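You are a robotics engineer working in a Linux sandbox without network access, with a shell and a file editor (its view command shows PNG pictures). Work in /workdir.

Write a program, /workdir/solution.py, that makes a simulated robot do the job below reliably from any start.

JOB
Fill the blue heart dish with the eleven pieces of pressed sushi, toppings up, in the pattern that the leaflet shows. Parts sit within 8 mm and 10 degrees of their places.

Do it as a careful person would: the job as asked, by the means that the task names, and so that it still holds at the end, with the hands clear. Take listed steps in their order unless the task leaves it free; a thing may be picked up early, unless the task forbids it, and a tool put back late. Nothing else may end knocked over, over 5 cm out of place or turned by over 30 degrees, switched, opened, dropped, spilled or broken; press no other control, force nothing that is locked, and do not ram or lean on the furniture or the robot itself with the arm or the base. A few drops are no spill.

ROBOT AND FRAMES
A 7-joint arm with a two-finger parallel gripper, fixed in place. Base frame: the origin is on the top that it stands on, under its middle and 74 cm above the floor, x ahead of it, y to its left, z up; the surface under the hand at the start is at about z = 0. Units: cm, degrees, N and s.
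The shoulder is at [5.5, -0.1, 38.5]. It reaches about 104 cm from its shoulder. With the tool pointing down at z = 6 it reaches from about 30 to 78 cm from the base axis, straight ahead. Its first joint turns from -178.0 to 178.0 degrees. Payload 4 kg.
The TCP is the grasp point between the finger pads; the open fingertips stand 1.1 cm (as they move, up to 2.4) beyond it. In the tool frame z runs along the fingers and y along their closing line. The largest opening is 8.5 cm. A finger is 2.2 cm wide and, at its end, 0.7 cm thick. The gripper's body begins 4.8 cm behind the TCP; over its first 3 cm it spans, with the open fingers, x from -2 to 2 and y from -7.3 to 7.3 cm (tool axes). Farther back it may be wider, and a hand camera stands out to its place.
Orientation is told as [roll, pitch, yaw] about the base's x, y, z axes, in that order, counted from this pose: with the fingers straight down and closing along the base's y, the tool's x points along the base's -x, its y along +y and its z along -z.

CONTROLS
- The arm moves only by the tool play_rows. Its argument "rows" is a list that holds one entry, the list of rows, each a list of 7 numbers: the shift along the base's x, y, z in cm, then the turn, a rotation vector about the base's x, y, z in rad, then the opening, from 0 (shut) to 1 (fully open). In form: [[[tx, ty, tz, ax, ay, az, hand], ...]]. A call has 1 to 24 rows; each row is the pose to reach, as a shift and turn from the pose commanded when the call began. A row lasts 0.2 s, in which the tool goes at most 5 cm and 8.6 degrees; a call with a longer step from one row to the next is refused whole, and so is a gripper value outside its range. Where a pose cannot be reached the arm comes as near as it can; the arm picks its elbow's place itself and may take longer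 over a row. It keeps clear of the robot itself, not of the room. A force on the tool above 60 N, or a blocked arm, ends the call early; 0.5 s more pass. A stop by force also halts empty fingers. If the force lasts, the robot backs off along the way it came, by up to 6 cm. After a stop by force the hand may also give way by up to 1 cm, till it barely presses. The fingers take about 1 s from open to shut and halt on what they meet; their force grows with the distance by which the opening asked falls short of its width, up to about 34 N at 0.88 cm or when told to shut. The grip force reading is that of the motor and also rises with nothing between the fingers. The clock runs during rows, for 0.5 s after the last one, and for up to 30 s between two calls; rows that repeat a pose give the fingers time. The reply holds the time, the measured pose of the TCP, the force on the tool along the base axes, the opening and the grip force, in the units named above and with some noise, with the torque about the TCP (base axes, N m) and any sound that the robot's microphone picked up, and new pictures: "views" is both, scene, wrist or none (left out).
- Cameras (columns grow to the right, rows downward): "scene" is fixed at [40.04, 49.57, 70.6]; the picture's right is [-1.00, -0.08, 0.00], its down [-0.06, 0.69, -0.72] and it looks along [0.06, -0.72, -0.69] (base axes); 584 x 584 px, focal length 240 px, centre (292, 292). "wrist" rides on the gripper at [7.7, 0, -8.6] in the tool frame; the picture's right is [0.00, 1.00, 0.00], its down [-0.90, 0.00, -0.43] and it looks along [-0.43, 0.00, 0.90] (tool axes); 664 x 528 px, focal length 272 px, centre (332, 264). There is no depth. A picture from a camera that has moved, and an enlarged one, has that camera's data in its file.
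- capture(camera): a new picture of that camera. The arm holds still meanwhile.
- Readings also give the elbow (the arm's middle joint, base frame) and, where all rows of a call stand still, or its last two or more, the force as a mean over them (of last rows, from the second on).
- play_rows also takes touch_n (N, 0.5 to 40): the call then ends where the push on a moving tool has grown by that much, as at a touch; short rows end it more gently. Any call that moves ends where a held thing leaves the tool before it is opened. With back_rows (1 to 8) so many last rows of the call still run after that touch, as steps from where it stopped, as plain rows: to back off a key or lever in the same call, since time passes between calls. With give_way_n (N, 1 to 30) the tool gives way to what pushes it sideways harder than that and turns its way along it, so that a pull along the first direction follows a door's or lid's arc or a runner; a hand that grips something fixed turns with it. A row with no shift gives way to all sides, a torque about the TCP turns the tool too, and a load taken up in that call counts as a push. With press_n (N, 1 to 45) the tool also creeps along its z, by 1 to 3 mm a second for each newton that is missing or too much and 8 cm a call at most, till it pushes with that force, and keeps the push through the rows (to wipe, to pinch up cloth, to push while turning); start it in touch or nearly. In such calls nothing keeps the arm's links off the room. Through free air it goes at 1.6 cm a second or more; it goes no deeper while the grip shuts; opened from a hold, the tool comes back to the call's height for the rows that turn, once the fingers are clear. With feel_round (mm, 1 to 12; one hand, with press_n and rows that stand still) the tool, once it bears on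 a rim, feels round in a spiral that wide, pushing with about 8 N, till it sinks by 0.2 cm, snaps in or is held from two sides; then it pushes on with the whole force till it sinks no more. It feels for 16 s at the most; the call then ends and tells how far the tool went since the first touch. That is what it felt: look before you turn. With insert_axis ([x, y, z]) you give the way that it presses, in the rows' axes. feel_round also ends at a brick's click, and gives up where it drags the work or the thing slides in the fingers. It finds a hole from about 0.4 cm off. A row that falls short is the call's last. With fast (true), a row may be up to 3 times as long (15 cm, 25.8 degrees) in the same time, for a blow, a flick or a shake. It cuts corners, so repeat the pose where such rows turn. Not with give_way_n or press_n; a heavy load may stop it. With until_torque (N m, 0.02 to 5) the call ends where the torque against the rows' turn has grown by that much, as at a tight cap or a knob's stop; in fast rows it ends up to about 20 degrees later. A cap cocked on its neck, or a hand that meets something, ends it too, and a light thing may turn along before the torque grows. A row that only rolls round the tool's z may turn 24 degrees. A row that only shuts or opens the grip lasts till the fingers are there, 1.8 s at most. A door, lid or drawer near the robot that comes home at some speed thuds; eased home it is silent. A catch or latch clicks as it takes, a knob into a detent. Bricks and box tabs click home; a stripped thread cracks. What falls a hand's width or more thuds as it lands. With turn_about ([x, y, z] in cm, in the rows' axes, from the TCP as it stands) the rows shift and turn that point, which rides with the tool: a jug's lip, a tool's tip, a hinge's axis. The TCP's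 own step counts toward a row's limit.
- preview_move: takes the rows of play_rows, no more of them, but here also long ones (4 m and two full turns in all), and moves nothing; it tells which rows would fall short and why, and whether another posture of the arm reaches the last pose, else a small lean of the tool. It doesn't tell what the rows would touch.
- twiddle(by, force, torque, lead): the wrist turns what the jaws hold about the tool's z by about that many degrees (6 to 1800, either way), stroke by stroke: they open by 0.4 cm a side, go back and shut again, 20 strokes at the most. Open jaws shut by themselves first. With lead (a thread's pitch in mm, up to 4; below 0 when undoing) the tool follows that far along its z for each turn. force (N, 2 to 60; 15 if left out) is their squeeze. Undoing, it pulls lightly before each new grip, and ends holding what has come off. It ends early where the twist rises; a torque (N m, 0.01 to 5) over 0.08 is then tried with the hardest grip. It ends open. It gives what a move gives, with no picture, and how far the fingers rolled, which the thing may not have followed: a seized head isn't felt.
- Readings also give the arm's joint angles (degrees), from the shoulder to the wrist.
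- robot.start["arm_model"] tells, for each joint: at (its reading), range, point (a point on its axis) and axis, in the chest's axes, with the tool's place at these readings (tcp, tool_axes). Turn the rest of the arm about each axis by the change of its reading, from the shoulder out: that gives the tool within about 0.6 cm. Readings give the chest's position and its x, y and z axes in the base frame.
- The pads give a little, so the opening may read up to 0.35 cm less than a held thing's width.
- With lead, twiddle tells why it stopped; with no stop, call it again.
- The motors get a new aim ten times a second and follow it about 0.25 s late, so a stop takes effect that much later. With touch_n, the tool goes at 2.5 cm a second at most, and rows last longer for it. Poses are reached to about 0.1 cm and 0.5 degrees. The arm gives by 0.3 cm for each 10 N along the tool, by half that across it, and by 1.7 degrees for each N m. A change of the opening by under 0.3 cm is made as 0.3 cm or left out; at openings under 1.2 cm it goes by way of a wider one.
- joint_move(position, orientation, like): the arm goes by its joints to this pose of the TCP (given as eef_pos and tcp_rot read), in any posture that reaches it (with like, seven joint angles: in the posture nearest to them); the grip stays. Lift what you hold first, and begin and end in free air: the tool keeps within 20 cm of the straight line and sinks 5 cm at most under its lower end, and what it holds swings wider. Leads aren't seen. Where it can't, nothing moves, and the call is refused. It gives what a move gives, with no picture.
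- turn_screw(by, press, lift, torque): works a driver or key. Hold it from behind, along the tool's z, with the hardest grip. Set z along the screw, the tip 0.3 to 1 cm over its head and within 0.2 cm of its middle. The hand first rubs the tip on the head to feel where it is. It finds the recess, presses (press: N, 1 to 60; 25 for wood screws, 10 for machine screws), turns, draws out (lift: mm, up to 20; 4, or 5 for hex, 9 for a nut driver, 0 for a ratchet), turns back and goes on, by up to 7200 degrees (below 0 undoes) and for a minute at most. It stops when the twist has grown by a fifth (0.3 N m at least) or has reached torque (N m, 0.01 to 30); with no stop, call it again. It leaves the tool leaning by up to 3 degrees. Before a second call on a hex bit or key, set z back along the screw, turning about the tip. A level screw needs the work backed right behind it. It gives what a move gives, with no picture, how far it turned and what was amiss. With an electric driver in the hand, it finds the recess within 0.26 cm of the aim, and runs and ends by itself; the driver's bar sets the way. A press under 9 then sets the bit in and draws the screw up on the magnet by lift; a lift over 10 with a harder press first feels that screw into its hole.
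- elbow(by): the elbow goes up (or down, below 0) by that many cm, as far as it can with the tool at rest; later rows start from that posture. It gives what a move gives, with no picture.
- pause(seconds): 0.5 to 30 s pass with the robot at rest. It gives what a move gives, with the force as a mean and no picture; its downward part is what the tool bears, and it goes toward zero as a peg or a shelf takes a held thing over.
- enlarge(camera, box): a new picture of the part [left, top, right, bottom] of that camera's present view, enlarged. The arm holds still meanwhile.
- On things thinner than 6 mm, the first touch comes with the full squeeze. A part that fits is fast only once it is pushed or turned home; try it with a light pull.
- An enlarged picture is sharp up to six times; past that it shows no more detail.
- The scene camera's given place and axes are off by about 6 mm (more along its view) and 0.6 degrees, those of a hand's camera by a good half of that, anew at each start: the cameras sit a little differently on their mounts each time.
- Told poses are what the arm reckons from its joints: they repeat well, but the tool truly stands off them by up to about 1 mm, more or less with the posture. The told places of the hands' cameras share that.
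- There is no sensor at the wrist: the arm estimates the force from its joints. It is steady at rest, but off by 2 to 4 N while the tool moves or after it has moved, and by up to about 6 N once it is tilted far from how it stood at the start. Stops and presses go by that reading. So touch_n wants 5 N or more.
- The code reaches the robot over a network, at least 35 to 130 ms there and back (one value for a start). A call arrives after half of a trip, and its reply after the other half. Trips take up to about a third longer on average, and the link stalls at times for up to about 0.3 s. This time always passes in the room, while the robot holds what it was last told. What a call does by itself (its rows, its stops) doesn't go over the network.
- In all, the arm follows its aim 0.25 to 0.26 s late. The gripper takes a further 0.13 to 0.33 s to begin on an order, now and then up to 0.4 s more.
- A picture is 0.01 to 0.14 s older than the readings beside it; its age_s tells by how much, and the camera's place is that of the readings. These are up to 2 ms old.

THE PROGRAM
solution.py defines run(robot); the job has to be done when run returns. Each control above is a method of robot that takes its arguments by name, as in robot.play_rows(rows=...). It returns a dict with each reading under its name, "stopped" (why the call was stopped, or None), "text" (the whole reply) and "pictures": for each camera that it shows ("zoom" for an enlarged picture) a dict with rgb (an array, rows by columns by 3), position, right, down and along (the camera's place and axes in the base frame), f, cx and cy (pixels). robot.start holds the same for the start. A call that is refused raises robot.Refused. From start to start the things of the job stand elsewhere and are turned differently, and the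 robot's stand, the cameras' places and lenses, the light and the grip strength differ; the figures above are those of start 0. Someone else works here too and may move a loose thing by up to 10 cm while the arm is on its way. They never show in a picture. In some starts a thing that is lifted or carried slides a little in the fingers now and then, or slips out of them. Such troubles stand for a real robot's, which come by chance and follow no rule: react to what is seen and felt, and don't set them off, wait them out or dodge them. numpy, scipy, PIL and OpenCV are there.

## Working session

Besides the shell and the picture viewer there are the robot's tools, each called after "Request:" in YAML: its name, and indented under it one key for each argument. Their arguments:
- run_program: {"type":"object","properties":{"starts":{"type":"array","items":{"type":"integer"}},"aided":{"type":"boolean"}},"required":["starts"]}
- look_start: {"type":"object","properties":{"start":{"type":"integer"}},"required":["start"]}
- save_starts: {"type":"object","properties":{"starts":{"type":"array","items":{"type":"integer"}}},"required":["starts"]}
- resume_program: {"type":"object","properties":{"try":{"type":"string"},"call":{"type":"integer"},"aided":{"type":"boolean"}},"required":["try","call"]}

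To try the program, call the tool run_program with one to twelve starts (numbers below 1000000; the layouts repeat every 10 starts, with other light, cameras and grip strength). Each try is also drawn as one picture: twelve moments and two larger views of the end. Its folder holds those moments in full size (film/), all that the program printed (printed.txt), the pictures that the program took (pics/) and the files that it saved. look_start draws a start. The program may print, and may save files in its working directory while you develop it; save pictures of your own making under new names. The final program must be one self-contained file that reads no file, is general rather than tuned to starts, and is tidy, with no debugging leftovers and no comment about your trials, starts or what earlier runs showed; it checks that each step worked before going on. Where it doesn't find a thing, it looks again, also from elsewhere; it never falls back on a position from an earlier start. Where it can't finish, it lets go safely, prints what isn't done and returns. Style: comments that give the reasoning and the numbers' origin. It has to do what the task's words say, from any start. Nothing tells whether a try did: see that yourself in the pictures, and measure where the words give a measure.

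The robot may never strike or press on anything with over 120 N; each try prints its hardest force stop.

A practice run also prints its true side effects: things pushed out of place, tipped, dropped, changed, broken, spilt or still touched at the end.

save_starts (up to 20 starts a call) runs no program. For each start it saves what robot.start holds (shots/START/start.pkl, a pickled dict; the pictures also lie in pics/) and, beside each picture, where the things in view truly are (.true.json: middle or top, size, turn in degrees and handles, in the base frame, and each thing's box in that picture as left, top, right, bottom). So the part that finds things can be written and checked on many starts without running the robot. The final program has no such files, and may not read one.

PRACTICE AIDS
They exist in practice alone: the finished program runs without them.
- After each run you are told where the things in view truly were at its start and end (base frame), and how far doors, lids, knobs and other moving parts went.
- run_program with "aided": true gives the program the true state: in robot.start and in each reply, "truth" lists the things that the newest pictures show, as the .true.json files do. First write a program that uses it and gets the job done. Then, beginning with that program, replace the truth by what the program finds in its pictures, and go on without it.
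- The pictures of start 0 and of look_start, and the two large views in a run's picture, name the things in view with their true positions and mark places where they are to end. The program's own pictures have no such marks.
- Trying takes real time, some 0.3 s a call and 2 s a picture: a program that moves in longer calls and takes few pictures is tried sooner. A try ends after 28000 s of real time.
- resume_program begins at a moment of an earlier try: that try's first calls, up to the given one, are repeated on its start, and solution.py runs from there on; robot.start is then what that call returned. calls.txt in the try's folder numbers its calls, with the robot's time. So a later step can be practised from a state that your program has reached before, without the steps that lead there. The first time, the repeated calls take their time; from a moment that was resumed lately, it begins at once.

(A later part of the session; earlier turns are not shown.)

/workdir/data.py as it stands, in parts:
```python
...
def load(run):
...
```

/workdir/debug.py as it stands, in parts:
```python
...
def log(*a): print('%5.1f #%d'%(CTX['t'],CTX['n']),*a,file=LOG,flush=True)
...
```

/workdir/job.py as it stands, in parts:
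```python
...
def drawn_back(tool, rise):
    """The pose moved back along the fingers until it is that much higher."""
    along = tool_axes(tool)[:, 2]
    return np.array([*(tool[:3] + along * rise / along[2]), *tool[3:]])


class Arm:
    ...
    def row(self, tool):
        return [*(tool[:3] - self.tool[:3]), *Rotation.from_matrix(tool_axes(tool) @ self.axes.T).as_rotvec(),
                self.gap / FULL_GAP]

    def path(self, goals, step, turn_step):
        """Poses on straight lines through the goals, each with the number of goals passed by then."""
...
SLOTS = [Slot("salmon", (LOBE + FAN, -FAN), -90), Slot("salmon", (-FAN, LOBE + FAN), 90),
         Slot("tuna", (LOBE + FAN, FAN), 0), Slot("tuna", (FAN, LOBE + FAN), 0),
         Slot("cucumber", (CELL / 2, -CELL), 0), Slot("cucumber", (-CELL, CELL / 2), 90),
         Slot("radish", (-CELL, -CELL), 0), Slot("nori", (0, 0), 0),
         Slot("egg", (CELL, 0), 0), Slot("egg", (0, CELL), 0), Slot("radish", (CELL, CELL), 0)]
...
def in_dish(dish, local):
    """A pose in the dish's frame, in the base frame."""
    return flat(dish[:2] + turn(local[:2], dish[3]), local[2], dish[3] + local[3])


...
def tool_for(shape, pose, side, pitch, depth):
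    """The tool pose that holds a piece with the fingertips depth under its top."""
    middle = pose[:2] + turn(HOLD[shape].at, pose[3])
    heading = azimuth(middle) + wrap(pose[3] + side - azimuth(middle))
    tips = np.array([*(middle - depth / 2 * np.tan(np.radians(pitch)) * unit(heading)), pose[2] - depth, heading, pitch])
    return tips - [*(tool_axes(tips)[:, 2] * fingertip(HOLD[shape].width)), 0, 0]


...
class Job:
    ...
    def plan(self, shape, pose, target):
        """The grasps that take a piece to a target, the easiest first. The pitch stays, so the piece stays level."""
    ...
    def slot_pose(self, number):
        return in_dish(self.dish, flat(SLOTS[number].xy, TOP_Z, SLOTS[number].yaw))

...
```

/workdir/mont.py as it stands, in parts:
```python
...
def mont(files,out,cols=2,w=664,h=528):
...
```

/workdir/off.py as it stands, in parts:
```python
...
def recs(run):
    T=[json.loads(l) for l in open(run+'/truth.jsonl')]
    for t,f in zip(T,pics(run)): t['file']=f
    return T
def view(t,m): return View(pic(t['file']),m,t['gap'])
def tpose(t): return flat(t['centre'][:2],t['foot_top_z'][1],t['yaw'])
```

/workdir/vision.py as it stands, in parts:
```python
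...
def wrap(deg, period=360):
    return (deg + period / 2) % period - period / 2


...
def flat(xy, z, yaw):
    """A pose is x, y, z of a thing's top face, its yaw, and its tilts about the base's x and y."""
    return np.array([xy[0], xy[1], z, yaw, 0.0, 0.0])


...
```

```bash
cd /workdir && cat debug.py drops.py off.py ev.sh mont.py draw.py; sed -n 288,298p job.py
```

```text
# ---- dev logging
import sys,time,traceback,json
TJ=open('truth.jsonl','w')
np.set_printoptions(precision=2,suppress=True,linewidth=220)
LOG=open('log.txt','w'); CTX={'n':0,'truth':None,'t':0,'job':None}
def log(*a): print('%5.1f #%d'%(CTX['t'],CTX['n']),*a,file=LOG,flush=True)
class Spy:
    def __init__(s,r): s.r=r; s.start=r.start; s.Refused=r.Refused
    def __getattr__(s,n):
        def f(**k):
            r=getattr(s.r,n)(**k); CTX['n']+=1; CTX['t']=r.get('t',CTX['t'])
            if r.get('truth'): CTX['truth']=r['truth']
            if r.get('pictures'):
                c=list(r['pictures'].values())[0]
                print(json.dumps(dict(n=CTX['n'],tag=sys._getframe(2).f_code.co_name,pos=list(map(float,c['position'])),eef=list(map(float,r.get('eef_pos',[]))),gap=float(CTX['job'].arm.gap),truth=r.get('truth')),default=lambda o:np.asarray(o).tolist()),file=TJ,flush=True)
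            if r.get('stopped'): log('  STOP',str(r['stopped'])[:70],r.get('eef_pos'),r.get('finger_gap'),r.get('grasp_force'))
            return r
        return f
def tru(p):
    T=[t for t in CTX['truth'] or [] if 'sushi' in t['name'] and t['name'].split()[0] in SHAPE]
    if not T or p is None: return ''
    t=min(T,key=lambda t:np.linalg.norm(np.array([*t['centre'][:2],t['foot_top_z'][1]])-p[:3]))
    return 'err %s tilt %d'%(np.array([*(p[:2]-t['centre'][:2]),p[2]-t['foot_top_z'][1],wrap(p[3]-t['yaw'],90)]),t['tilt'])
_snap=snap; SN=[]
def snap(*a,**k):
    r=_snap(*a,**k); SN.append((a[2],*r)); return r
_fm=fit_mount
def fit_mount(*a):
    r=_fm(*a); log('mount',r[0],r[1],'%.3f'%r[2],np.array([s[2] for s in SN[-5:]])); return r
def spy(cls,name,show):
    f=getattr(cls,name)
    def g(self,*a,**k):
        n=len(SN); t=time.time(); r=f(self,*a,**k); m=show(self,a,r,SN[n:])
        if m: log(name,*m)
        return r
    setattr(cls,name,g)
spy(Job,'find_dish',lambda s,a,r,sn:(s.dish[:4],len(r),np.array([x[2] for x in sn])))
spy(Job,'survey',lambda s,a,r,sn:({k:[p[:3].round(1).tolist() for p in v] for k,v in s.loose.items()},np.sort([x[2] for x in sn])[::-1][:18]))
def insp(s,a,r,sn):
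    new=[k for k in s.filled if k not in CTX.get('old',{})]; old=CTX.get('old',{}); CTX['old']=dict(s.filled)
    out=['dish q%.2f'%sn[-12][2] if len(sn)>11 else '',(sn[-12][1]-sn[-12][0])[[0,1,3]] if len(sn)>11 else '','q',' '.join(('%d' if k in s.filled else '(%d)')%(100*x[2]) for k,x in enumerate(sn[-11:]))]
    for k in new:
        aim=CTX.get('aim',(None,None)); d=s.filled[k]-(aim[1] if aim[0]==k else flat(SLOTS[k].xy,TOP_Z,SLOTS[k].yaw))
        out+=['NEW',k,np.array([*d[:2],wrap(d[3],90)]),'tool',turn(d[:2],s.dish[3]-CTX.get('h',0)),tru(in_dish(s.dish,s.filled[k]))]
    for k in old:
        if k not in s.filled: out+=['GONE',k]
        elif np.linalg.norm((old[k]-s.filled[k])[:2])>.12: out+=['shift',k,(s.filled[k]-old[k])[:2]]
    return out
spy(Job,'inspect',insp)
spy(Job,'spot',lambda s,a,r,sn:(a[1],a[3],'NONE',np.array([x[2] for x in sn])) if r is None else None if a[3]>3 and np.linalg.norm((r-a[2])[:2])<.3 and sn[-1][2]>.8 else (a[1],'d',(r-a[2])[:3],'q%.2f'%sn[-1][2],tru(r)))
spy(Job,'close_in',lambda s,a,r,sn:(a[0],None) if r is None else (a[0],r[0][:4],np.array(r[1])))
spy(Arm,'grip',lambda s,a,r,sn:('%.2f -> %.2f %.2f N'%(a[0],s.reply['finger_gap'],r),))
def ih(s,a,r,sn):
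    CTX['h']=s.arm.tool[3]; d=sn[-1][1]-a[2]; h=s.arm.tool[3]
    return ('LOST' if r is None else '',np.array([*turn(d[:2],-h),d[2],d[3],turn(d[4:],-h)[1]]),'q%.2f'%sn[-1][2],tru(r))
spy(Job,'in_hand',ih)
spy(Job,'dish_under_hand',lambda s,a,r,sn:('MOVED' if r is None else '',(sn[-1][1]-sn[-1][0])[[0,1,3]],'q%.2f'%sn[-1][2]))
spy(Job,'put_back',lambda s,a,r,sn:('',))
_bp=best_place
def best_place(n,f):
    r=_bp(n,f); CTX['aim']=(n,r[0].copy()); log('aim',n,r[0][:2]-SLOTS[n].xy,'gap %.2f'%r[1]); return r
_init=Job.__init__
def init(s,r): CTX['job']=s; _init(s,r)
Job.__init__=init
def verdict():
    T=CTX['truth']
    D=[t for t in T or [] if t['name']=='heart dish']
    if not D: return
    d=D[0]; o=np.array(d['centre'][:2])-(7.68-4.95*2**.5)*unit(d['yaw']+90); dish=flat(o,2.1,d['yaw']+45); out=[]; bad=0
    for k,sl in enumerate(SLOTS):
        p=in_dish(dish,flat(sl.xy,TOP_Z,sl.yaw)); C=[t for t in T if t['name'].startswith(sl.kind)]
        if not C: out.append('%d:none'%k); bad+=1; continue
        t=min(C,key=lambda t:np.linalg.norm(t['centre'][:2]-p[:2])); e=np.linalg.norm(t['centre'][:2]-p[:2]); a=wrap(t['yaw']-p[3],PERIOD[SHAPE[sl.kind]])
        b=e>.7 or abs(a)>8 or t['tilt']>5 or abs(t['foot_top_z'][1]-3.1)>.25; bad+=b
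        out.append('%s%.1f/%d'%('BAD%d(tilt%d z%.1f) '%(k,t['tilt'],t['foot_top_z'][1]) if b else '',10*e,a))
    log('VERDICT','FAIL' if bad else 'ok',' '.join(out))
_run=run
def run(robot):
    t=time.time()
    try: _run(Spy(robot))
    except Exception: log(traceback.format_exc()); raise
    verdict(); log('real %.0f s'%(time.time()-t))

# ---- dev: emulate slips, then photograph the strays
RNG=np.random.default_rng()
def set_in_drop(self,number,pose,grasp,depth):
    arm=self.arm; shape=SHAPE[SLOTS[number].kind]
    e=self.slot_pose(number)+[0,0,0,grasp.spin,0,0]; e[2]=CARRY_TIPS+dip(grasp.pitch)+depth
    hover=tool_for(shape,e,grasp.side,grasp.pitch,depth)
    arm.go(arm.tool+[0,0,1,0,0],step=1)
    P=[t for t,_ in arm.path([drawn_back(arm.tool,max(0,hover[2]-arm.tool[2])),hover],3,8)]
    d=np.array([np.linalg.norm(t[:2]-self.dish_middle()[:2]) for t in P]); w=np.where(d<14,2.5,1.); k=RNG.choice(len(P),p=w/w.sum())
    rows=[arm.row(t) for t in P]
    for r in rows[max(0,k-1):]: r[6]+=RNG.uniform(.045,.05)
    for _ in range(3):
        r=arm.robot.play_rows(rows=[rows]); arm.reply=r; arm.take_measured_pose(); break
    arm.go(arm.tool,gap=arm.gap+1); self.home=None
    arm.go(at_height(arm.tool,14))
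    log('DROP',number,k,len(P)); return True
def ring(self,xy):
    arm=self.arm; out=unit(azimuth(xy)); side=turn(out,90)
    for off,swing in ((20*side,90),(18*out,90),(0*out,0),(-14*out,-90),(-20*side,-90)):
        arm.travel(arm.over(xy+off,HIGH,swing),HIGH,gap=FULL_GAP,step=4.5); arm.look(np.r_[xy,2.5],8)
def work(self):
    views=self.find_dish(); self.calibrate(); self.inspect(); self.survey(views=views)
    keep=RNG.choice([0,2,4,5,6,7,8]); skipped=set(); real=Job.set_in
    for _ in range(16):
        free=[k for k in range(11) if k not in self.filled and k not in skipped and self.loose[SLOTS[k].kind]]
        if not free: break
        if len(self.filled)>=keep:
            def f(s,n,*a): skipped.add(n); return set_in_drop(s,n,*a)
            Job.set_in=f; Job.inspect=lambda s:None
        try: self.fill([k for k in free if SHAPE[SLOTS[k].kind]==SHAPE[SLOTS[free[0]].kind] ][:1])
        except GiveUp as e: log('giveup',e); skipped.add(free[0])
    import pickle; T={}
    for i,v in zip(range(5),self.stations(None)):
        for t in CTX['truth']:
            if t['name'].split()[0] in SHAPE: T[(t['name'],tuple(t['centre']))]=t
    S=[t for t in T.values() if not any(np.linalg.norm(p[:2]-t['centre'][:2])<.8 and abs(t['centre'][2]-2)<.3 for _,p in self.placed())]
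    rings=[]
    for t in S:
        log('STRAY',t['name'][:6],t['centre'],t['yaw'],t['tilt'],t['foot_top_z'])
        if t['tilt']>3 or t['foot_top_z'][0]>.6:
            rings.append((CTX['n'],t)); ring(self,np.array(t['centre'][:2])+RNG.normal(0,.7,2))
    pickle.dump(dict(dish=self.dish,filled=self.filled,strays=S,rings=rings,mount=self.arm.mount),open('state.pkl','wb'))
Job.work=work
# offline helpers
import json,glob,cv2,numpy as np,time,re
exec(open('vision.py').read()+open('job.py').read())
np.set_printoptions(precision=2,suppress=True,linewidth=200)
def pic(f):
    c=json.load(open(f[:-4]+'.json')); c['rgb']=cv2.imread(f)[...,::-1].copy(); return c
def mount_of(run):
    l=[x for x in open(run+'/log.txt') if ' mount ' in x][-1]
    return np.array(re.search(r'\[(.*?)\]',l).group(1).split(),float)
def pics(run):
    return sorted([f for f in glob.glob(run+'/pics/*.png') if '/000_' not in f],key=lambda f:int(f.split('/')[-1].split('_')[0]))
def recs(run):
    T=[json.loads(l) for l in open(run+'/truth.jsonl')]
    for t,f in zip(T,pics(run)): t['file']=f
    return T
def view(t,m): return View(pic(t['file']),m,t['gap'])
def tpose(t): return flat(t['centre'][:2],t['foot_top_z'][1],t['yaw'])
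# events in logs
for d in "$@"; do echo "== $d $(grep -E 'VERDICT|real' $d/log.txt | cut -c1-90 | tr '\n' ' ')"; grep -E 'LOST|MOVED|NONE|STOP|GONE|shift|put_back|survey|find_dish|Error|None|NOTE' $d/log.txt | tail -n +3 | sed -E 's/inspect dish.*(GONE|shift)/inspect \1/' | cut -c1-${W:-130} | head -${N:-14}; done
import sys,cv2,numpy as np
def mont(files,out,cols=2,w=664,h=528):
    ims=[]
    for f in files:
        im=cv2.imread(f) if isinstance(f,str) else f
        s=min(w/im.shape[1],h/im.shape[0])
        im=cv2.resize(im,None,fx=s,fy=s,interpolation=cv2.INTER_AREA if s<1 else cv2.INTER_CUBIC)
        c=np.zeros((h,w,3),np.uint8);c[:im.shape[0],:im.shape[1]]=im[:h,:w]
        if isinstance(f,str): cv2.putText(c,f.split('/')[-1][:-4],(3,14),0,.5,(0,255,255),1)
        ims.append(c)
    while len(ims)%cols: ims.append(np.zeros((h,w,3),np.uint8))
    cv2.imwrite(out,np.vstack([np.hstack(ims[i:i+cols]) for i in range(0,len(ims),cols)]))
if __name__=='__main__':
    cols=int(sys.argv[1]);w=int(sys.argv[2]);mont(sys.argv[3:],'m.png',cols,w,int(w*528/664))
from vision import *
def draw(v,outline,pose,blockers=(),im=None,k=2):
    if im is None: im=cv2.resize((v.rgb[...,::-1]*255).astype(np.uint8),None,fx=k,fy=k,interpolation=cv2.INTER_CUBIC)
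    e=Edges(v,outline,pose,blockers); hit=match(e.strength,e.offsets(pose),.06)[2]
    for p,h in zip(e.at,hit): cv2.circle(im,tuple(((p+.5)*k-.5).round().astype(int).tolist()),2,(0,255,0) if h>.6 else (0,255,255) if h>.3 else (0,0,255),-1)
    return im
def crop(im,v,pose,half,k=2):
    c=(v.project(pose[:3])*k).astype(int); r=int(half*k*v.f/((pose[:3]-v.eye)@v.axes[2]))
    return im[max(0,c[1]-r):c[1]+r,max(0,c[0]-r):c[0]+r]
        """Finds the camera's true mount from the dish, seen from two sides, two heights and aside."""
        arm = self.arm
        for _ in range(3):
            middle, views = self.dish_middle(), []
            swing = 90 if arm.tool[3] > azimuth(arm.tool) else -90
            for aside, z, share in ((9, 28, 1), (-9, 28, 1), (0, 15, 1), (0, 17, 0), (0, 15, -1)):
                xy = middle[:2] + aside * unit(azimuth(middle) + 90) * np.sign(swing)
                arm.travel(arm.over(xy, z, swing * share), z)
                views.append(arm.look(middle, 12))
            mount, dish, misfit = fit_mount(views, self.dish)
            if misfit < 0.05:            # more means that the dish was moved meanwhile
```

View /workdir/start0/pics/000_scene.png

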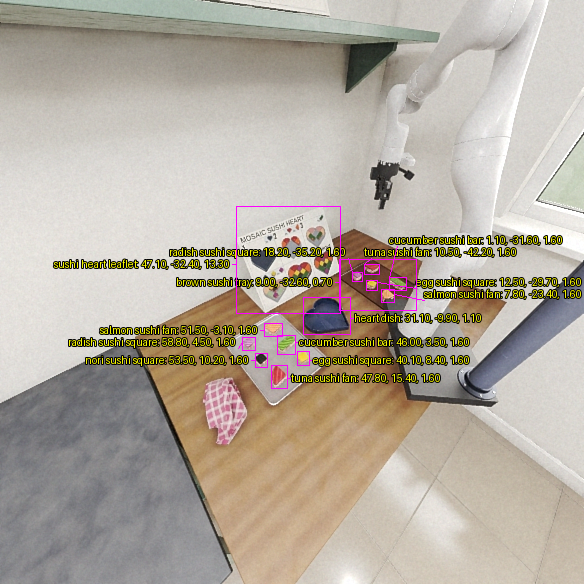

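```bash
cd /workdir && ls runs | tail -30; d=$(ls -d runs/*start118); cat $d/log.txt | cut -c1-260 | head -20; grep -n preview $d/calls.txt | head -5 | cut -c1-600; wc -l $d/calls.txt
```

```text
014_start1
015_start1
016_start1
016_start5
017_start1
018_start1
019_start1
020_start0
020_start2
020_start3
020_start4
020_start5
020_start6
020_start7
020_start8
020_start9
021_start2
022_start2
022_start4
023_start4
024_start102
024_start104
025_start110
025_start111
025_start113
025_start115
025_start116
025_start117
025_start118
025_start119
 10.8 #8 find_dish [ 35.42  -4.33   2.1  243.  ] 4 [0.61 0.88 0.95]
 23.8 #18 mount [ 0.15 -0.48 -0.06  0.23  0.16  0.25] [ 35.56  -4.68   2.1  242.1    0.     0.  ] 0.021 [0.82 0.94 0.9  0.9  0.93]
 27.6 #20 inspect dish q0.94 [ 0.01 -0.02 -0.04] q (44) (42) (39) (41) (37) (36) (48) (5) (6) (6) (9)
 40.2 #22 survey {'salmon': [[15.8, -16.3, 2.7], [55.6, 4.0, 2.7]], 'tuna': [[18.8, -34.9, 2.7], [52.8, 22.4, 2.7]], 'cucumber': [[9.2, -24.7, 2.7], [50.5, 10.8, 2.7]], 'radish': [[26.2, -27.9, 2.7], [63.0, 11.4, 2.7]], 'egg': [[20.4, -22.5, 2.7], [44.8, 15.8,
 40.2 #42 giveup the fingers cannot get at a salmon piece
 40.2 #52 giveup the fingers cannot get at a salmon piece
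 51.2 #57 spot tuna d [-0.01 -0.02  0.01] q0.93 err [-0.06 -0.05  0.02 -0.05] tilt 0
 51.2 #57 close_in 2 [ 18.64 -35.15   2.72 222.95] [  0.33 135.     0.     1.6    0.  ]
 57.0 #62 grip 4.40 -> 4.44 0.53 N
 57.0 #62 aim 2 [0.12 0.09] gap 0.25
 61.2 #65 in_hand  [-0.06 -0.    0.22  0.04 -0.24] q0.84 err [-0.17 -0.06  0.07  0.1 ] tilt 0
 61.2 #65 dish_under_hand  [-0.04  0.03  0.01] q0.86
 63.9 #68 in_hand  [ 0.01 -0.03 -0.08 -0.32 -0.22] q0.92 err [-0.13 -0.03 -0.08 -0.24] tilt 0
 67.9 #72 inspect dish q0.91 [-0.04  0.04 -0.01] q (45) (42) 89 (41) (38) (36) (51) (7) (18) (6) (33) NEW 2 [0.   0.07 0.2 ] tool [ 0.05 -0.05] err [-0.09 -0.14 -0.   -0.74] tilt 0
 73.3 #77 spot tuna d [ 0.03 -0.07  0.05] q0.93 err [-0.03 -0.19 -0.08 -0.17] tilt 0
 73.3 #77 close_in 3 [ 52.77  22.51   2.62 317.83] [  0.32 135.     0.     1.6    0.  ]
 79.8 #82 grip 4.40 -> 4.44 0.60 N
 79.8 #82 aim 3 [0.08 0.12] gap 0.25
 84.2 #85 in_hand  [-0.02 -0.03  0.33 -0.09 -0.24] q0.76 err [-0.21 -0.07 -0.02 -0.03] tilt 0
 84.2 #85 dish_under_hand  [ 0.   -0.01  0.05] q0.78
23:23 43.5 s preview_move
24:24 43.5 s preview_move
25:25 43.6 s preview_move
26:26 43.7 s preview_move
27:27 43.8 s preview_move
227 runs/025_start118/calls.txt
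```

```bash
cd /workdir && grep -E 'close_in|STOP|VERD' runs/020_start8/log.txt | head -8 | cut -c1-200; ls runs/025_start118/pics | head -20; python3 - <<'E'
import cv2
a=cv2.imread('runs/025_start118/pics/000_scene.png'); b=cv2.imread('runs/020_start8/pics/000_scene.png')
import numpy as np
cv2.imwrite('m.png',np.hstack([cv2.resize(x[180:450,260:560],None,fx=2.2,fy=2.2,interpolation=cv2.INTER_CUBIC) for x in (a,b)]))
E
```

```text
 68.0 #32 close_in 0 [ 55.89   3.96   2.72 233.05] [  0.11 135.     0.     1.6    0.  ]
 94.1 #55 close_in 1 [ 15.69 -16.46   2.83 302.83] [  9.62 -45.    16.     1.47   0.  ]
101.2 #61   STOP stopped in row 1: the held thing left the tool; the commanded pose is  [14.77, -16.68, 3.88] 4.4 0.7
119.0 #75 close_in 2 [ 52.83  22.54   2.64 317.8 ] [  0.35 135.     0.     1.35   0.  ]
141.4 #94 close_in 3 [ 18.75 -35.25   2.77 223.05] [  0.31 135.     0.     1.35   0.  ]
164.6 #113 close_in 4 [  9.14 -24.79   2.8  129.18] [  0.42 180.     0.     1.6    0.  ]
189.9 #132 close_in 5 [50.62 10.72  2.64 47.02] [0.03 0.   0.   1.6  0.  ]
217.1 #151 close_in 6 [63.38 11.27  2.7  52.19] [ 0.06  0.    0.    1.15 90.  ]
000_scene.json
000_scene.png
000_wrist.json
000_wrist.png
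002_wrist.json
002_wrist.png
005_wrist.json
005_wrist.png
007_wrist.json
007_wrist.png
010_wrist.json
010_wrist.png
012_zoom.json
012_zoom.png
014_zoom.json
014_zoom.png
017_zoom.json
017_zoom.png
019_zoom.json
019_zoom.png
```

View /workdir/m.png

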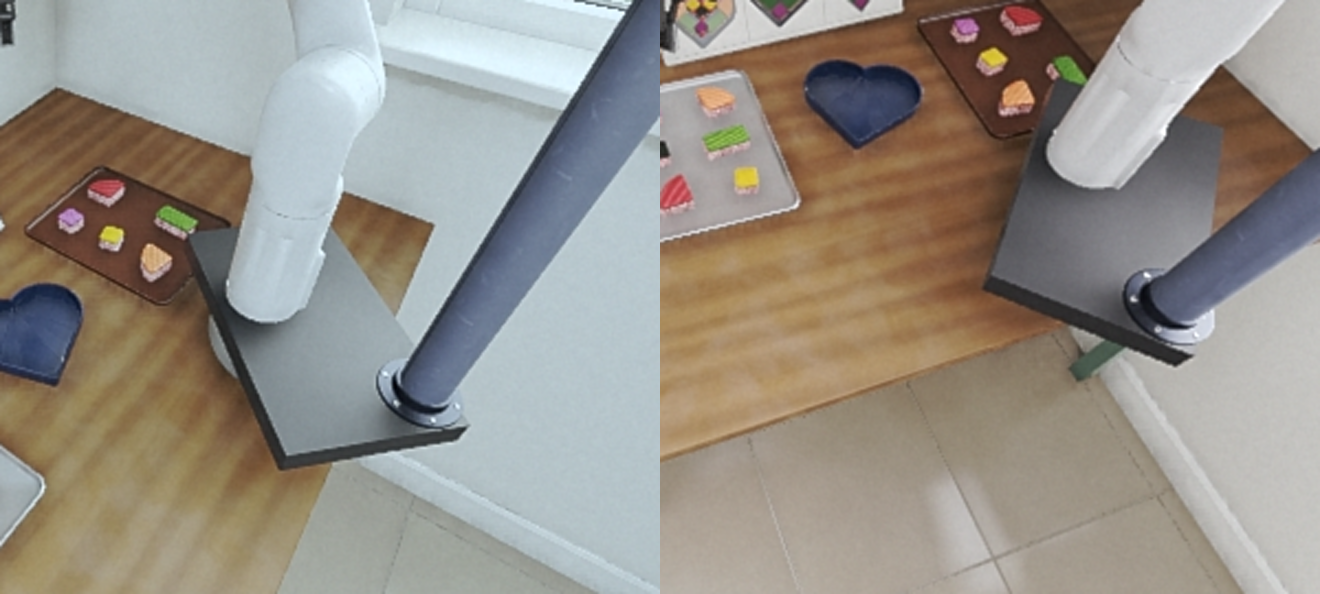

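```bash
cd /workdir && cat vision.py job.py > solution.py && cat >> solution.py <<'E'

def run(robot):
    np.set_printoptions(precision=1,suppress=True,linewidth=200)
    job=Job(robot); arm=job.arm
    job.dish=np.array([35.56,-4.68,2.1,242.1,0,0])
    pose=flat((15.8,-16.3),2.7,302.8)
    print(arm.tool)
    for n in (0,1):
      for g in job.plan('fan',pose,job.slot_pose(n))[:5:2]:
        ends=[tool_for('fan',p,*g[1:4]) for p in (pose,job.slot_pose(n))]
        for gap in (8.5,5.5):
            arm.gap=gap
            ways=[t for goal in ends for t in (drawn_back(goal,9),goal,drawn_back(goal,9))]
            P=arm.path(ways,20,60)
            r=robot.preview_move(rows=[[arm.row(t) for t,_ in P]])
            print(n,np.array(g),gap,[k for _,k in P],str(r)[:420])
E
```

```text
(no output)
```

Request:
resume_program:
  try: "025_start118"
  call: 22
  aided: true

```text
start 118: the program ran to its end; ended at 41 s after 12 calls; force stops 0; side effects: none; picture: runs/026_start118/film.png
truly, at the start (base frame, cm): heart dish middle [35.8, -5.2, 1.1], turned -163.0 degrees; salmon sushi fan middle [55.9, 4.1, 1.6], turned -127.0 degrees; salmon sushi fan middle [15.7, -16.3, 1.6], turned -57.0 degrees; tuna sushi fan middle [18.7, -35.1, 1.6], turned -137.0 degrees; tuna sushi fan middle [52.8, 22.7, 1.6], turned -42.0 degrees; cucumber sushi bar middle [50.6, 10.9, 1.6], turned -133.0 degrees; cucumber sushi bar middle [9.1, -24.7, 1.6], turned -51.0 degrees; radish sushi square middle [63.4, 11.4, 1.6], turned -129.0 degrees; radish sushi square middle [26.3, -28.0, 1.6], turned -143.0 degrees; egg sushi square middle [44.9, 16.0, 1.6], turned -147.0 degrees; egg sushi square middle [20.5, -22.6, 1.6], turned -125.0 degrees; nori sushi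 square middle [58.3, 17.3, 1.6], turned -134.0 degrees; sushi heart leaflet middle [59.0, -21.7, 13.3], turned -135.0 degrees; brown sushi tray middle [17.0, -25.5, 0.7], turned -137.0 degrees
truly, at the end (base frame, cm): heart dish middle [35.8, -5.2, 1.1], turned -163.0 degrees; salmon sushi fan middle [55.9, 4.1, 1.6], turned -127.0 degrees; salmon sushi fan middle [15.7, -16.3, 1.6], turned -57.0 degrees; tuna sushi fan middle [18.7, -35.1, 1.6], turned -137.0 degrees; tuna sushi fan middle [52.8, 22.7, 1.6], turned -42.0 degrees; cucumber sushi bar middle [50.6, 10.9, 1.6], turned -133.0 degrees; cucumber sushi bar middle [9.1, -24.7, 1.6], turned -51.0 degrees; radish sushi square middle [63.4, 11.4, 1.6], turned -129.0 degrees; egg sushi square middle [44.9, 16.0, 1.6], turned -147.0 degrees; egg sushi square middle [20.5, -22.6, 1.6], turned -125.0 degrees; nori sushi square middle [58.3, 17.3, 1.6], turned -134.0 degrees; steel sushi tray middle [54.1, 13.7, 0.7], turned -137.0 degrees
hes the last pose)', 'truth': [{'name': 'heart di
1 [  8.2 -45.   14.    1.5   0. ] 5.5 [0, 0, 0, 1, 2, 3, 3, 4, 5, 6] {'stopped': None, 'text': 'would fall short: row 4, 5, 6, 7, 8, 9, 10 (row 4: joint 4 at its end (1 is at the shoulder); short by 8.1 cm and 230.0 degrees; another posture of the arm reaches the last pose)', 'would fall short': 'row 4, 5, 6, 7, 8, 9, 10 (row 4: joint 4 at its end (1 is at the shoulder); short by 8.1 cm and 230.0 degrees; another posture of the arm reaches the last pose)', 'truth': [{'name': 'heart di
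1 [ 11.  -45.   18.    1.4   0. ] 8.5 [0, 0, 0, 1, 2, 3, 3, 4, 5, 6] {'stopped': None, 'text': 'would fall short: row 4, 5, 6, 7, 8, 9, 10 (row 4: joint 4 at its end (1 is at the shoulder); short by 8.2 cm and 228.0 degrees; another posture of the arm reaches the last pose)', 'would fall short': 'row 4, 5, 6, 7, 8, 9, 10 (row 4: joint 4 at its end (1 is at the shoulder); short by 8.2 cm and 228.0 degrees; another posture of the arm reaches the last pose)', 'truth': [{'name': 'heart di
1 [ 11.  -45.   18.    1.4   0. ] 5.5 [0, 0, 0, 1, 2, 3, 3, 4, 5, 6] {'stopped': None, 'text': 'would fall short: row 4, 5, 6, 7, 8, 9, 10 (row 4: joint 4 at its end (1 is at the shoulder); short by 8.2 cm and 228.0 degrees; another posture of the arm reaches the last pose)', 'would fall short': 'row 4, 5, 6, 7, 8, 9, 10 (row 4: joint 4 at its end (1 is at the shoulder); short by 8.2 cm and 228.0 degrees; another posture of the arm reaches the last pose)', 'truth': [{'name': 'heart di
1 [ 13.7 -45.   22.    1.4   0. ] 8.5 [0, 0, 0, 1, 2, 3, 3, 4, 5, 6] {'stopped': None, 'text': 'would fall short: row 4, 5, 6, 7, 8, 9, 10 (row 4: joint 4 at its end (1 is at the shoulder); short by 8.0 cm and 222.0 degrees; another posture of the arm reaches the last pose)', 'would fall short': 'row 4, 5, 6, 7, 8, 9, 10 (row 4: joint 4 at its end (1 is at the shoulder); short by 8.0 cm and 222.0 degrees; another posture of the arm reaches the last pose)', 'truth': [{'name': 'heart di
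1 [ 13.7 -45.   22.    1.4   0. ] 5.5 [0, 0, 0, 1, 2, 3, 3, 4, 5, 6] {'stopped': None, 'text': 'would fall short: row 4, 5, 6, 7, 8, 9, 10 (row 4: joint 4 at its end (1 is at the shoulder); short by 8.0 cm and 222.0 degrees; another posture of the arm reaches the last pose)', 'would fall short': 'row 4, 5, 6, 7, 8, 9, 10 (row 4: joint 4 at its end (1 is at the shoulder); short by 8.0 cm and 222.0 degrees; another posture of the arm reaches the last pose)', 'truth': [{'name': 'heart di
```

```bash
cd /workdir && for d in runs/024_* runs/025_*; do echo "== $d"; grep STRAY $d/log.txt | cut -d' ' -f4- | awk '{print}' | cut -c1-90 | grep -vE ' 0 \[0\.[04], 2\.[37]\]' ; done; python3 - <<'E'
exec(open('off.py').read())
import pickle,os
from mont import mont
files=[]
for d in sorted(glob.glob('runs/02[45]_*')):
    if not os.path.exists(d+'/state.pkl'): continue
    S=pickle.load(open(d+'/state.pkl','rb')); R=recs(d)
    for n,t in S['rings']:
        F=[r['file'] for r in R if r['n']>n and r['tag']=='ring'][:5]
        files.append((t,F))
print(len(files))
mont([f for t,F in files[:6] for f in F],'m.png',5,300,238)
E
```

```text
== runs/024_start102
egg su [38.5, -2.3, 4.3] -168.0 0 [3.1, 5.4]
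nori s [33.2, -5.0, 2.0] 10.0 180 [0.8, 3.1]
== runs/024_start104
tuna s [43.3, -7.0, 2.7] -65.0 22 [0.7, 4.6]
cucumb [41.1, 4.2, 1.5] -155.0 90 [0.0, 3.1]
cucumb [30.2, -11.1, 1.5] -65.0 90 [0.0, 3.1]
== runs/025_start110
egg su [35.5, -0.8, 2.0] -141.0 41 [-0.2, 4.3]
egg su [16.6, -25.8, 2.1] -128.0 25 [0.3, 3.9]
nori s [39.5, -2.0, 1.8] -149.0 30 [-0.1, 3.7]
== runs/025_start111
cucumb [26.1, -13.2, 1.5] -27.0 90 [0.0, 3.1]
radish [41.6, 9.7, 1.6] -173.0 90 [0.0, 3.1]
radish [36.3, -5.1, 2.4] 55.0 90 [0.8, 3.9]
egg su [35.6, -0.5, 2.0] -97.0 0 [0.8, 3.1]
nori s [41.6, 4.0, 2.4] 137.0 90 [0.8, 3.9]
== runs/025_start113
radish [36.1, 3.3, 1.6] 179.0 90 [0.0, 3.1]
== runs/025_start115
radish [26.9, -14.4, 1.6] -96.0 90 [0.0, 3.1]
egg su [37.3, -5.0, 4.3] -169.0 0 [3.1, 5.4]
egg su [36.7, -8.7, 2.0] -85.0 0 [0.8, 3.1]
== runs/025_start116
radish [33.1, 2.2, 1.6] -177.0 90 [0.0, 3.1]
== runs/025_start117
== runs/025_start118
cucumb [32.5, -6.9, 2.3] 56.0 90 [0.8, 3.9]
radish [59.9, 8.5, 2.0] -114.0 90 [0.4, 3.5]
== runs/025_start119
radish [36.2, -13.3, 4.3] -101.0 0 [3.1, 5.4]
egg su [28.8, -12.4, 1.6] -87.0 90 [0.0, 3.1]
18
```

View /workdir/m.png

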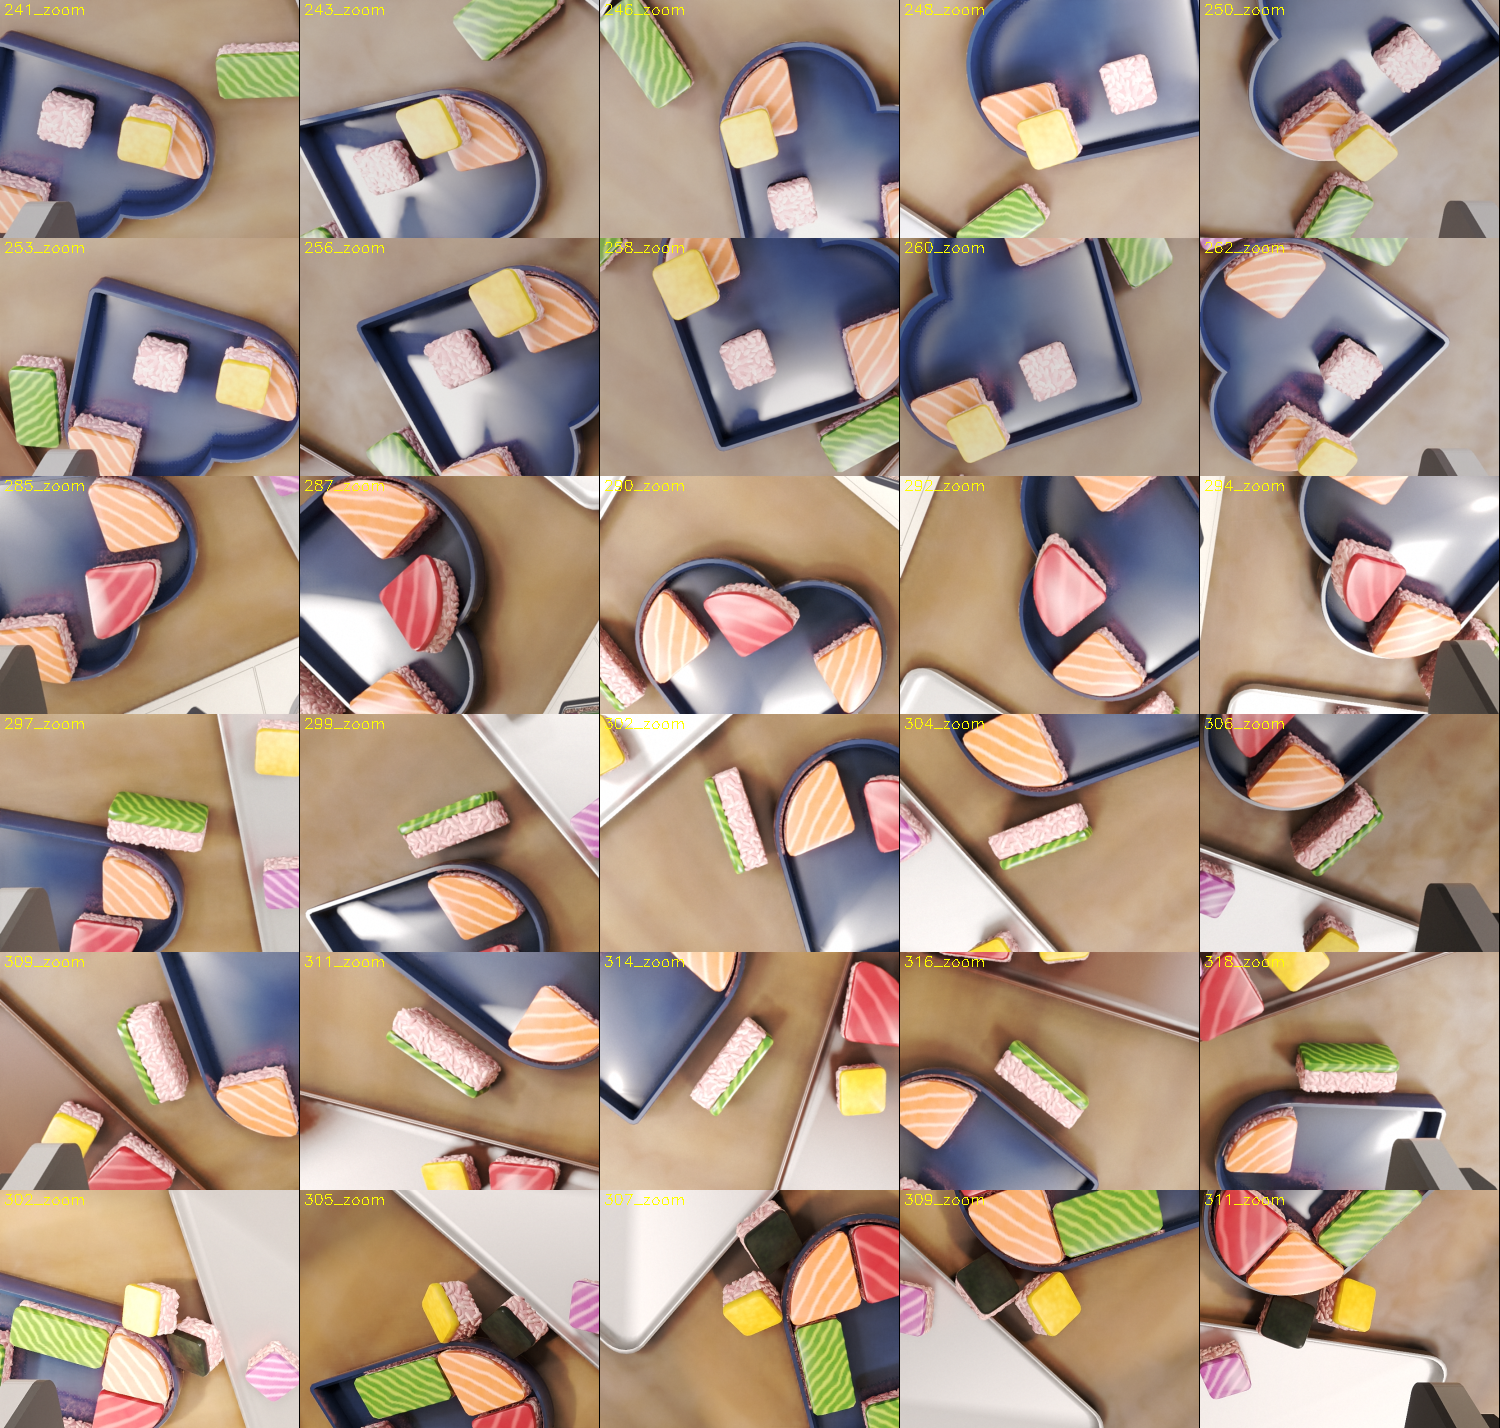

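```bash
cd /workdir && cat > st.py <<'E'
exec(open('off.py').read())
import pickle,os
from mont import mont
def cases():
    out=[]
    for d in sorted(glob.glob('runs/02[45]_*')):
        if not os.path.exists(d+'/state.pkl'): continue
        S=pickle.load(open(d+'/state.pkl','rb')); R=recs(d)
        for n,t in S['rings']:
            F=[r for r in R if r['n']>n and r['tag']=='ring'][:5]
            known=[(SLOTS[k].kind,in_dish(S['dish'],l)) for k,l in S['filled'].items()]
            known+=[(o['name'].split()[0],tpose(o)) for o in S['strays'] if o is not t and o['centre']!=t['centre']]
            out.append(dict(run=d,t=t,kind=t['name'].split()[0],recs=F,mount=S['mount'],known=known,dish=S['dish'],all=R))
    return out
E
cat > t9.py <<'E'
exec(open('st.py').read())
C=cases(); ims=[]
for ci,vi in ((1,2),(2,4),(3,4),(5,1),(9,1),(10,0),(12,2),(14,1),(16,2),(17,3)):
    c=C[ci]; v=view(c['recs'][vi],c['mount']); s=v.f/np.linalg.norm(v.eye-c['t']['centre'])
    L=np.log(v.rgb.mean(2)+.05); G=lambda im,k:cv2.GaussianBlur(im,(0,0),k*s)
    band=G(L,.03)-G(L,.08)
    gx,gy=cv2.Sobel(band,-1,1,0),cv2.Sobel(band,-1,0,1)
    xx,yy,xy=G(gx*gx,.22),G(gy*gy,.22),G(gx*gy,.22)
    small=np.sqrt(np.maximum(0,(xx+yy)/2-np.hypot((xx-yy)/2,xy)))*s/8
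    lab=G(v.lab,.08)
    hsv=cv2.cvtColor(G(v.rgb,.08),cv2.COLOR_RGB2HSV)
    ims+=[(v.rgb[...,::-1]*255).astype(np.uint8),cv2.applyColorMap(np.clip(small*255/.3,0,255).astype(np.uint8),cv2.COLORMAP_JET),
      cv2.applyColorMap(np.clip((wrap(hsv[...,0])+60)*255/120,0,255).astype(np.uint8),cv2.COLORMAP_JET)]
    print(ci,s,v.rgb.shape)
mont(ims,'m.png',6,260,206)
E
python3 t9.py
```

```text
1 31.028137378953573 (528, 664, 3)
2 32.17746323635871 (528, 664, 3)
3 31.13820316147354 (528, 664, 3)
5 28.031384378347543 (528, 664, 3)
9 27.829654018243126 (528, 664, 3)
10 31.869892524498706 (528, 664, 3)
12 31.216477013230254 (528, 664, 3)
14 29.461373340643608 (528, 664, 3)
16 32.90585551614584 (528, 664, 3)
17 29.777931843392 (528, 664, 3)
```

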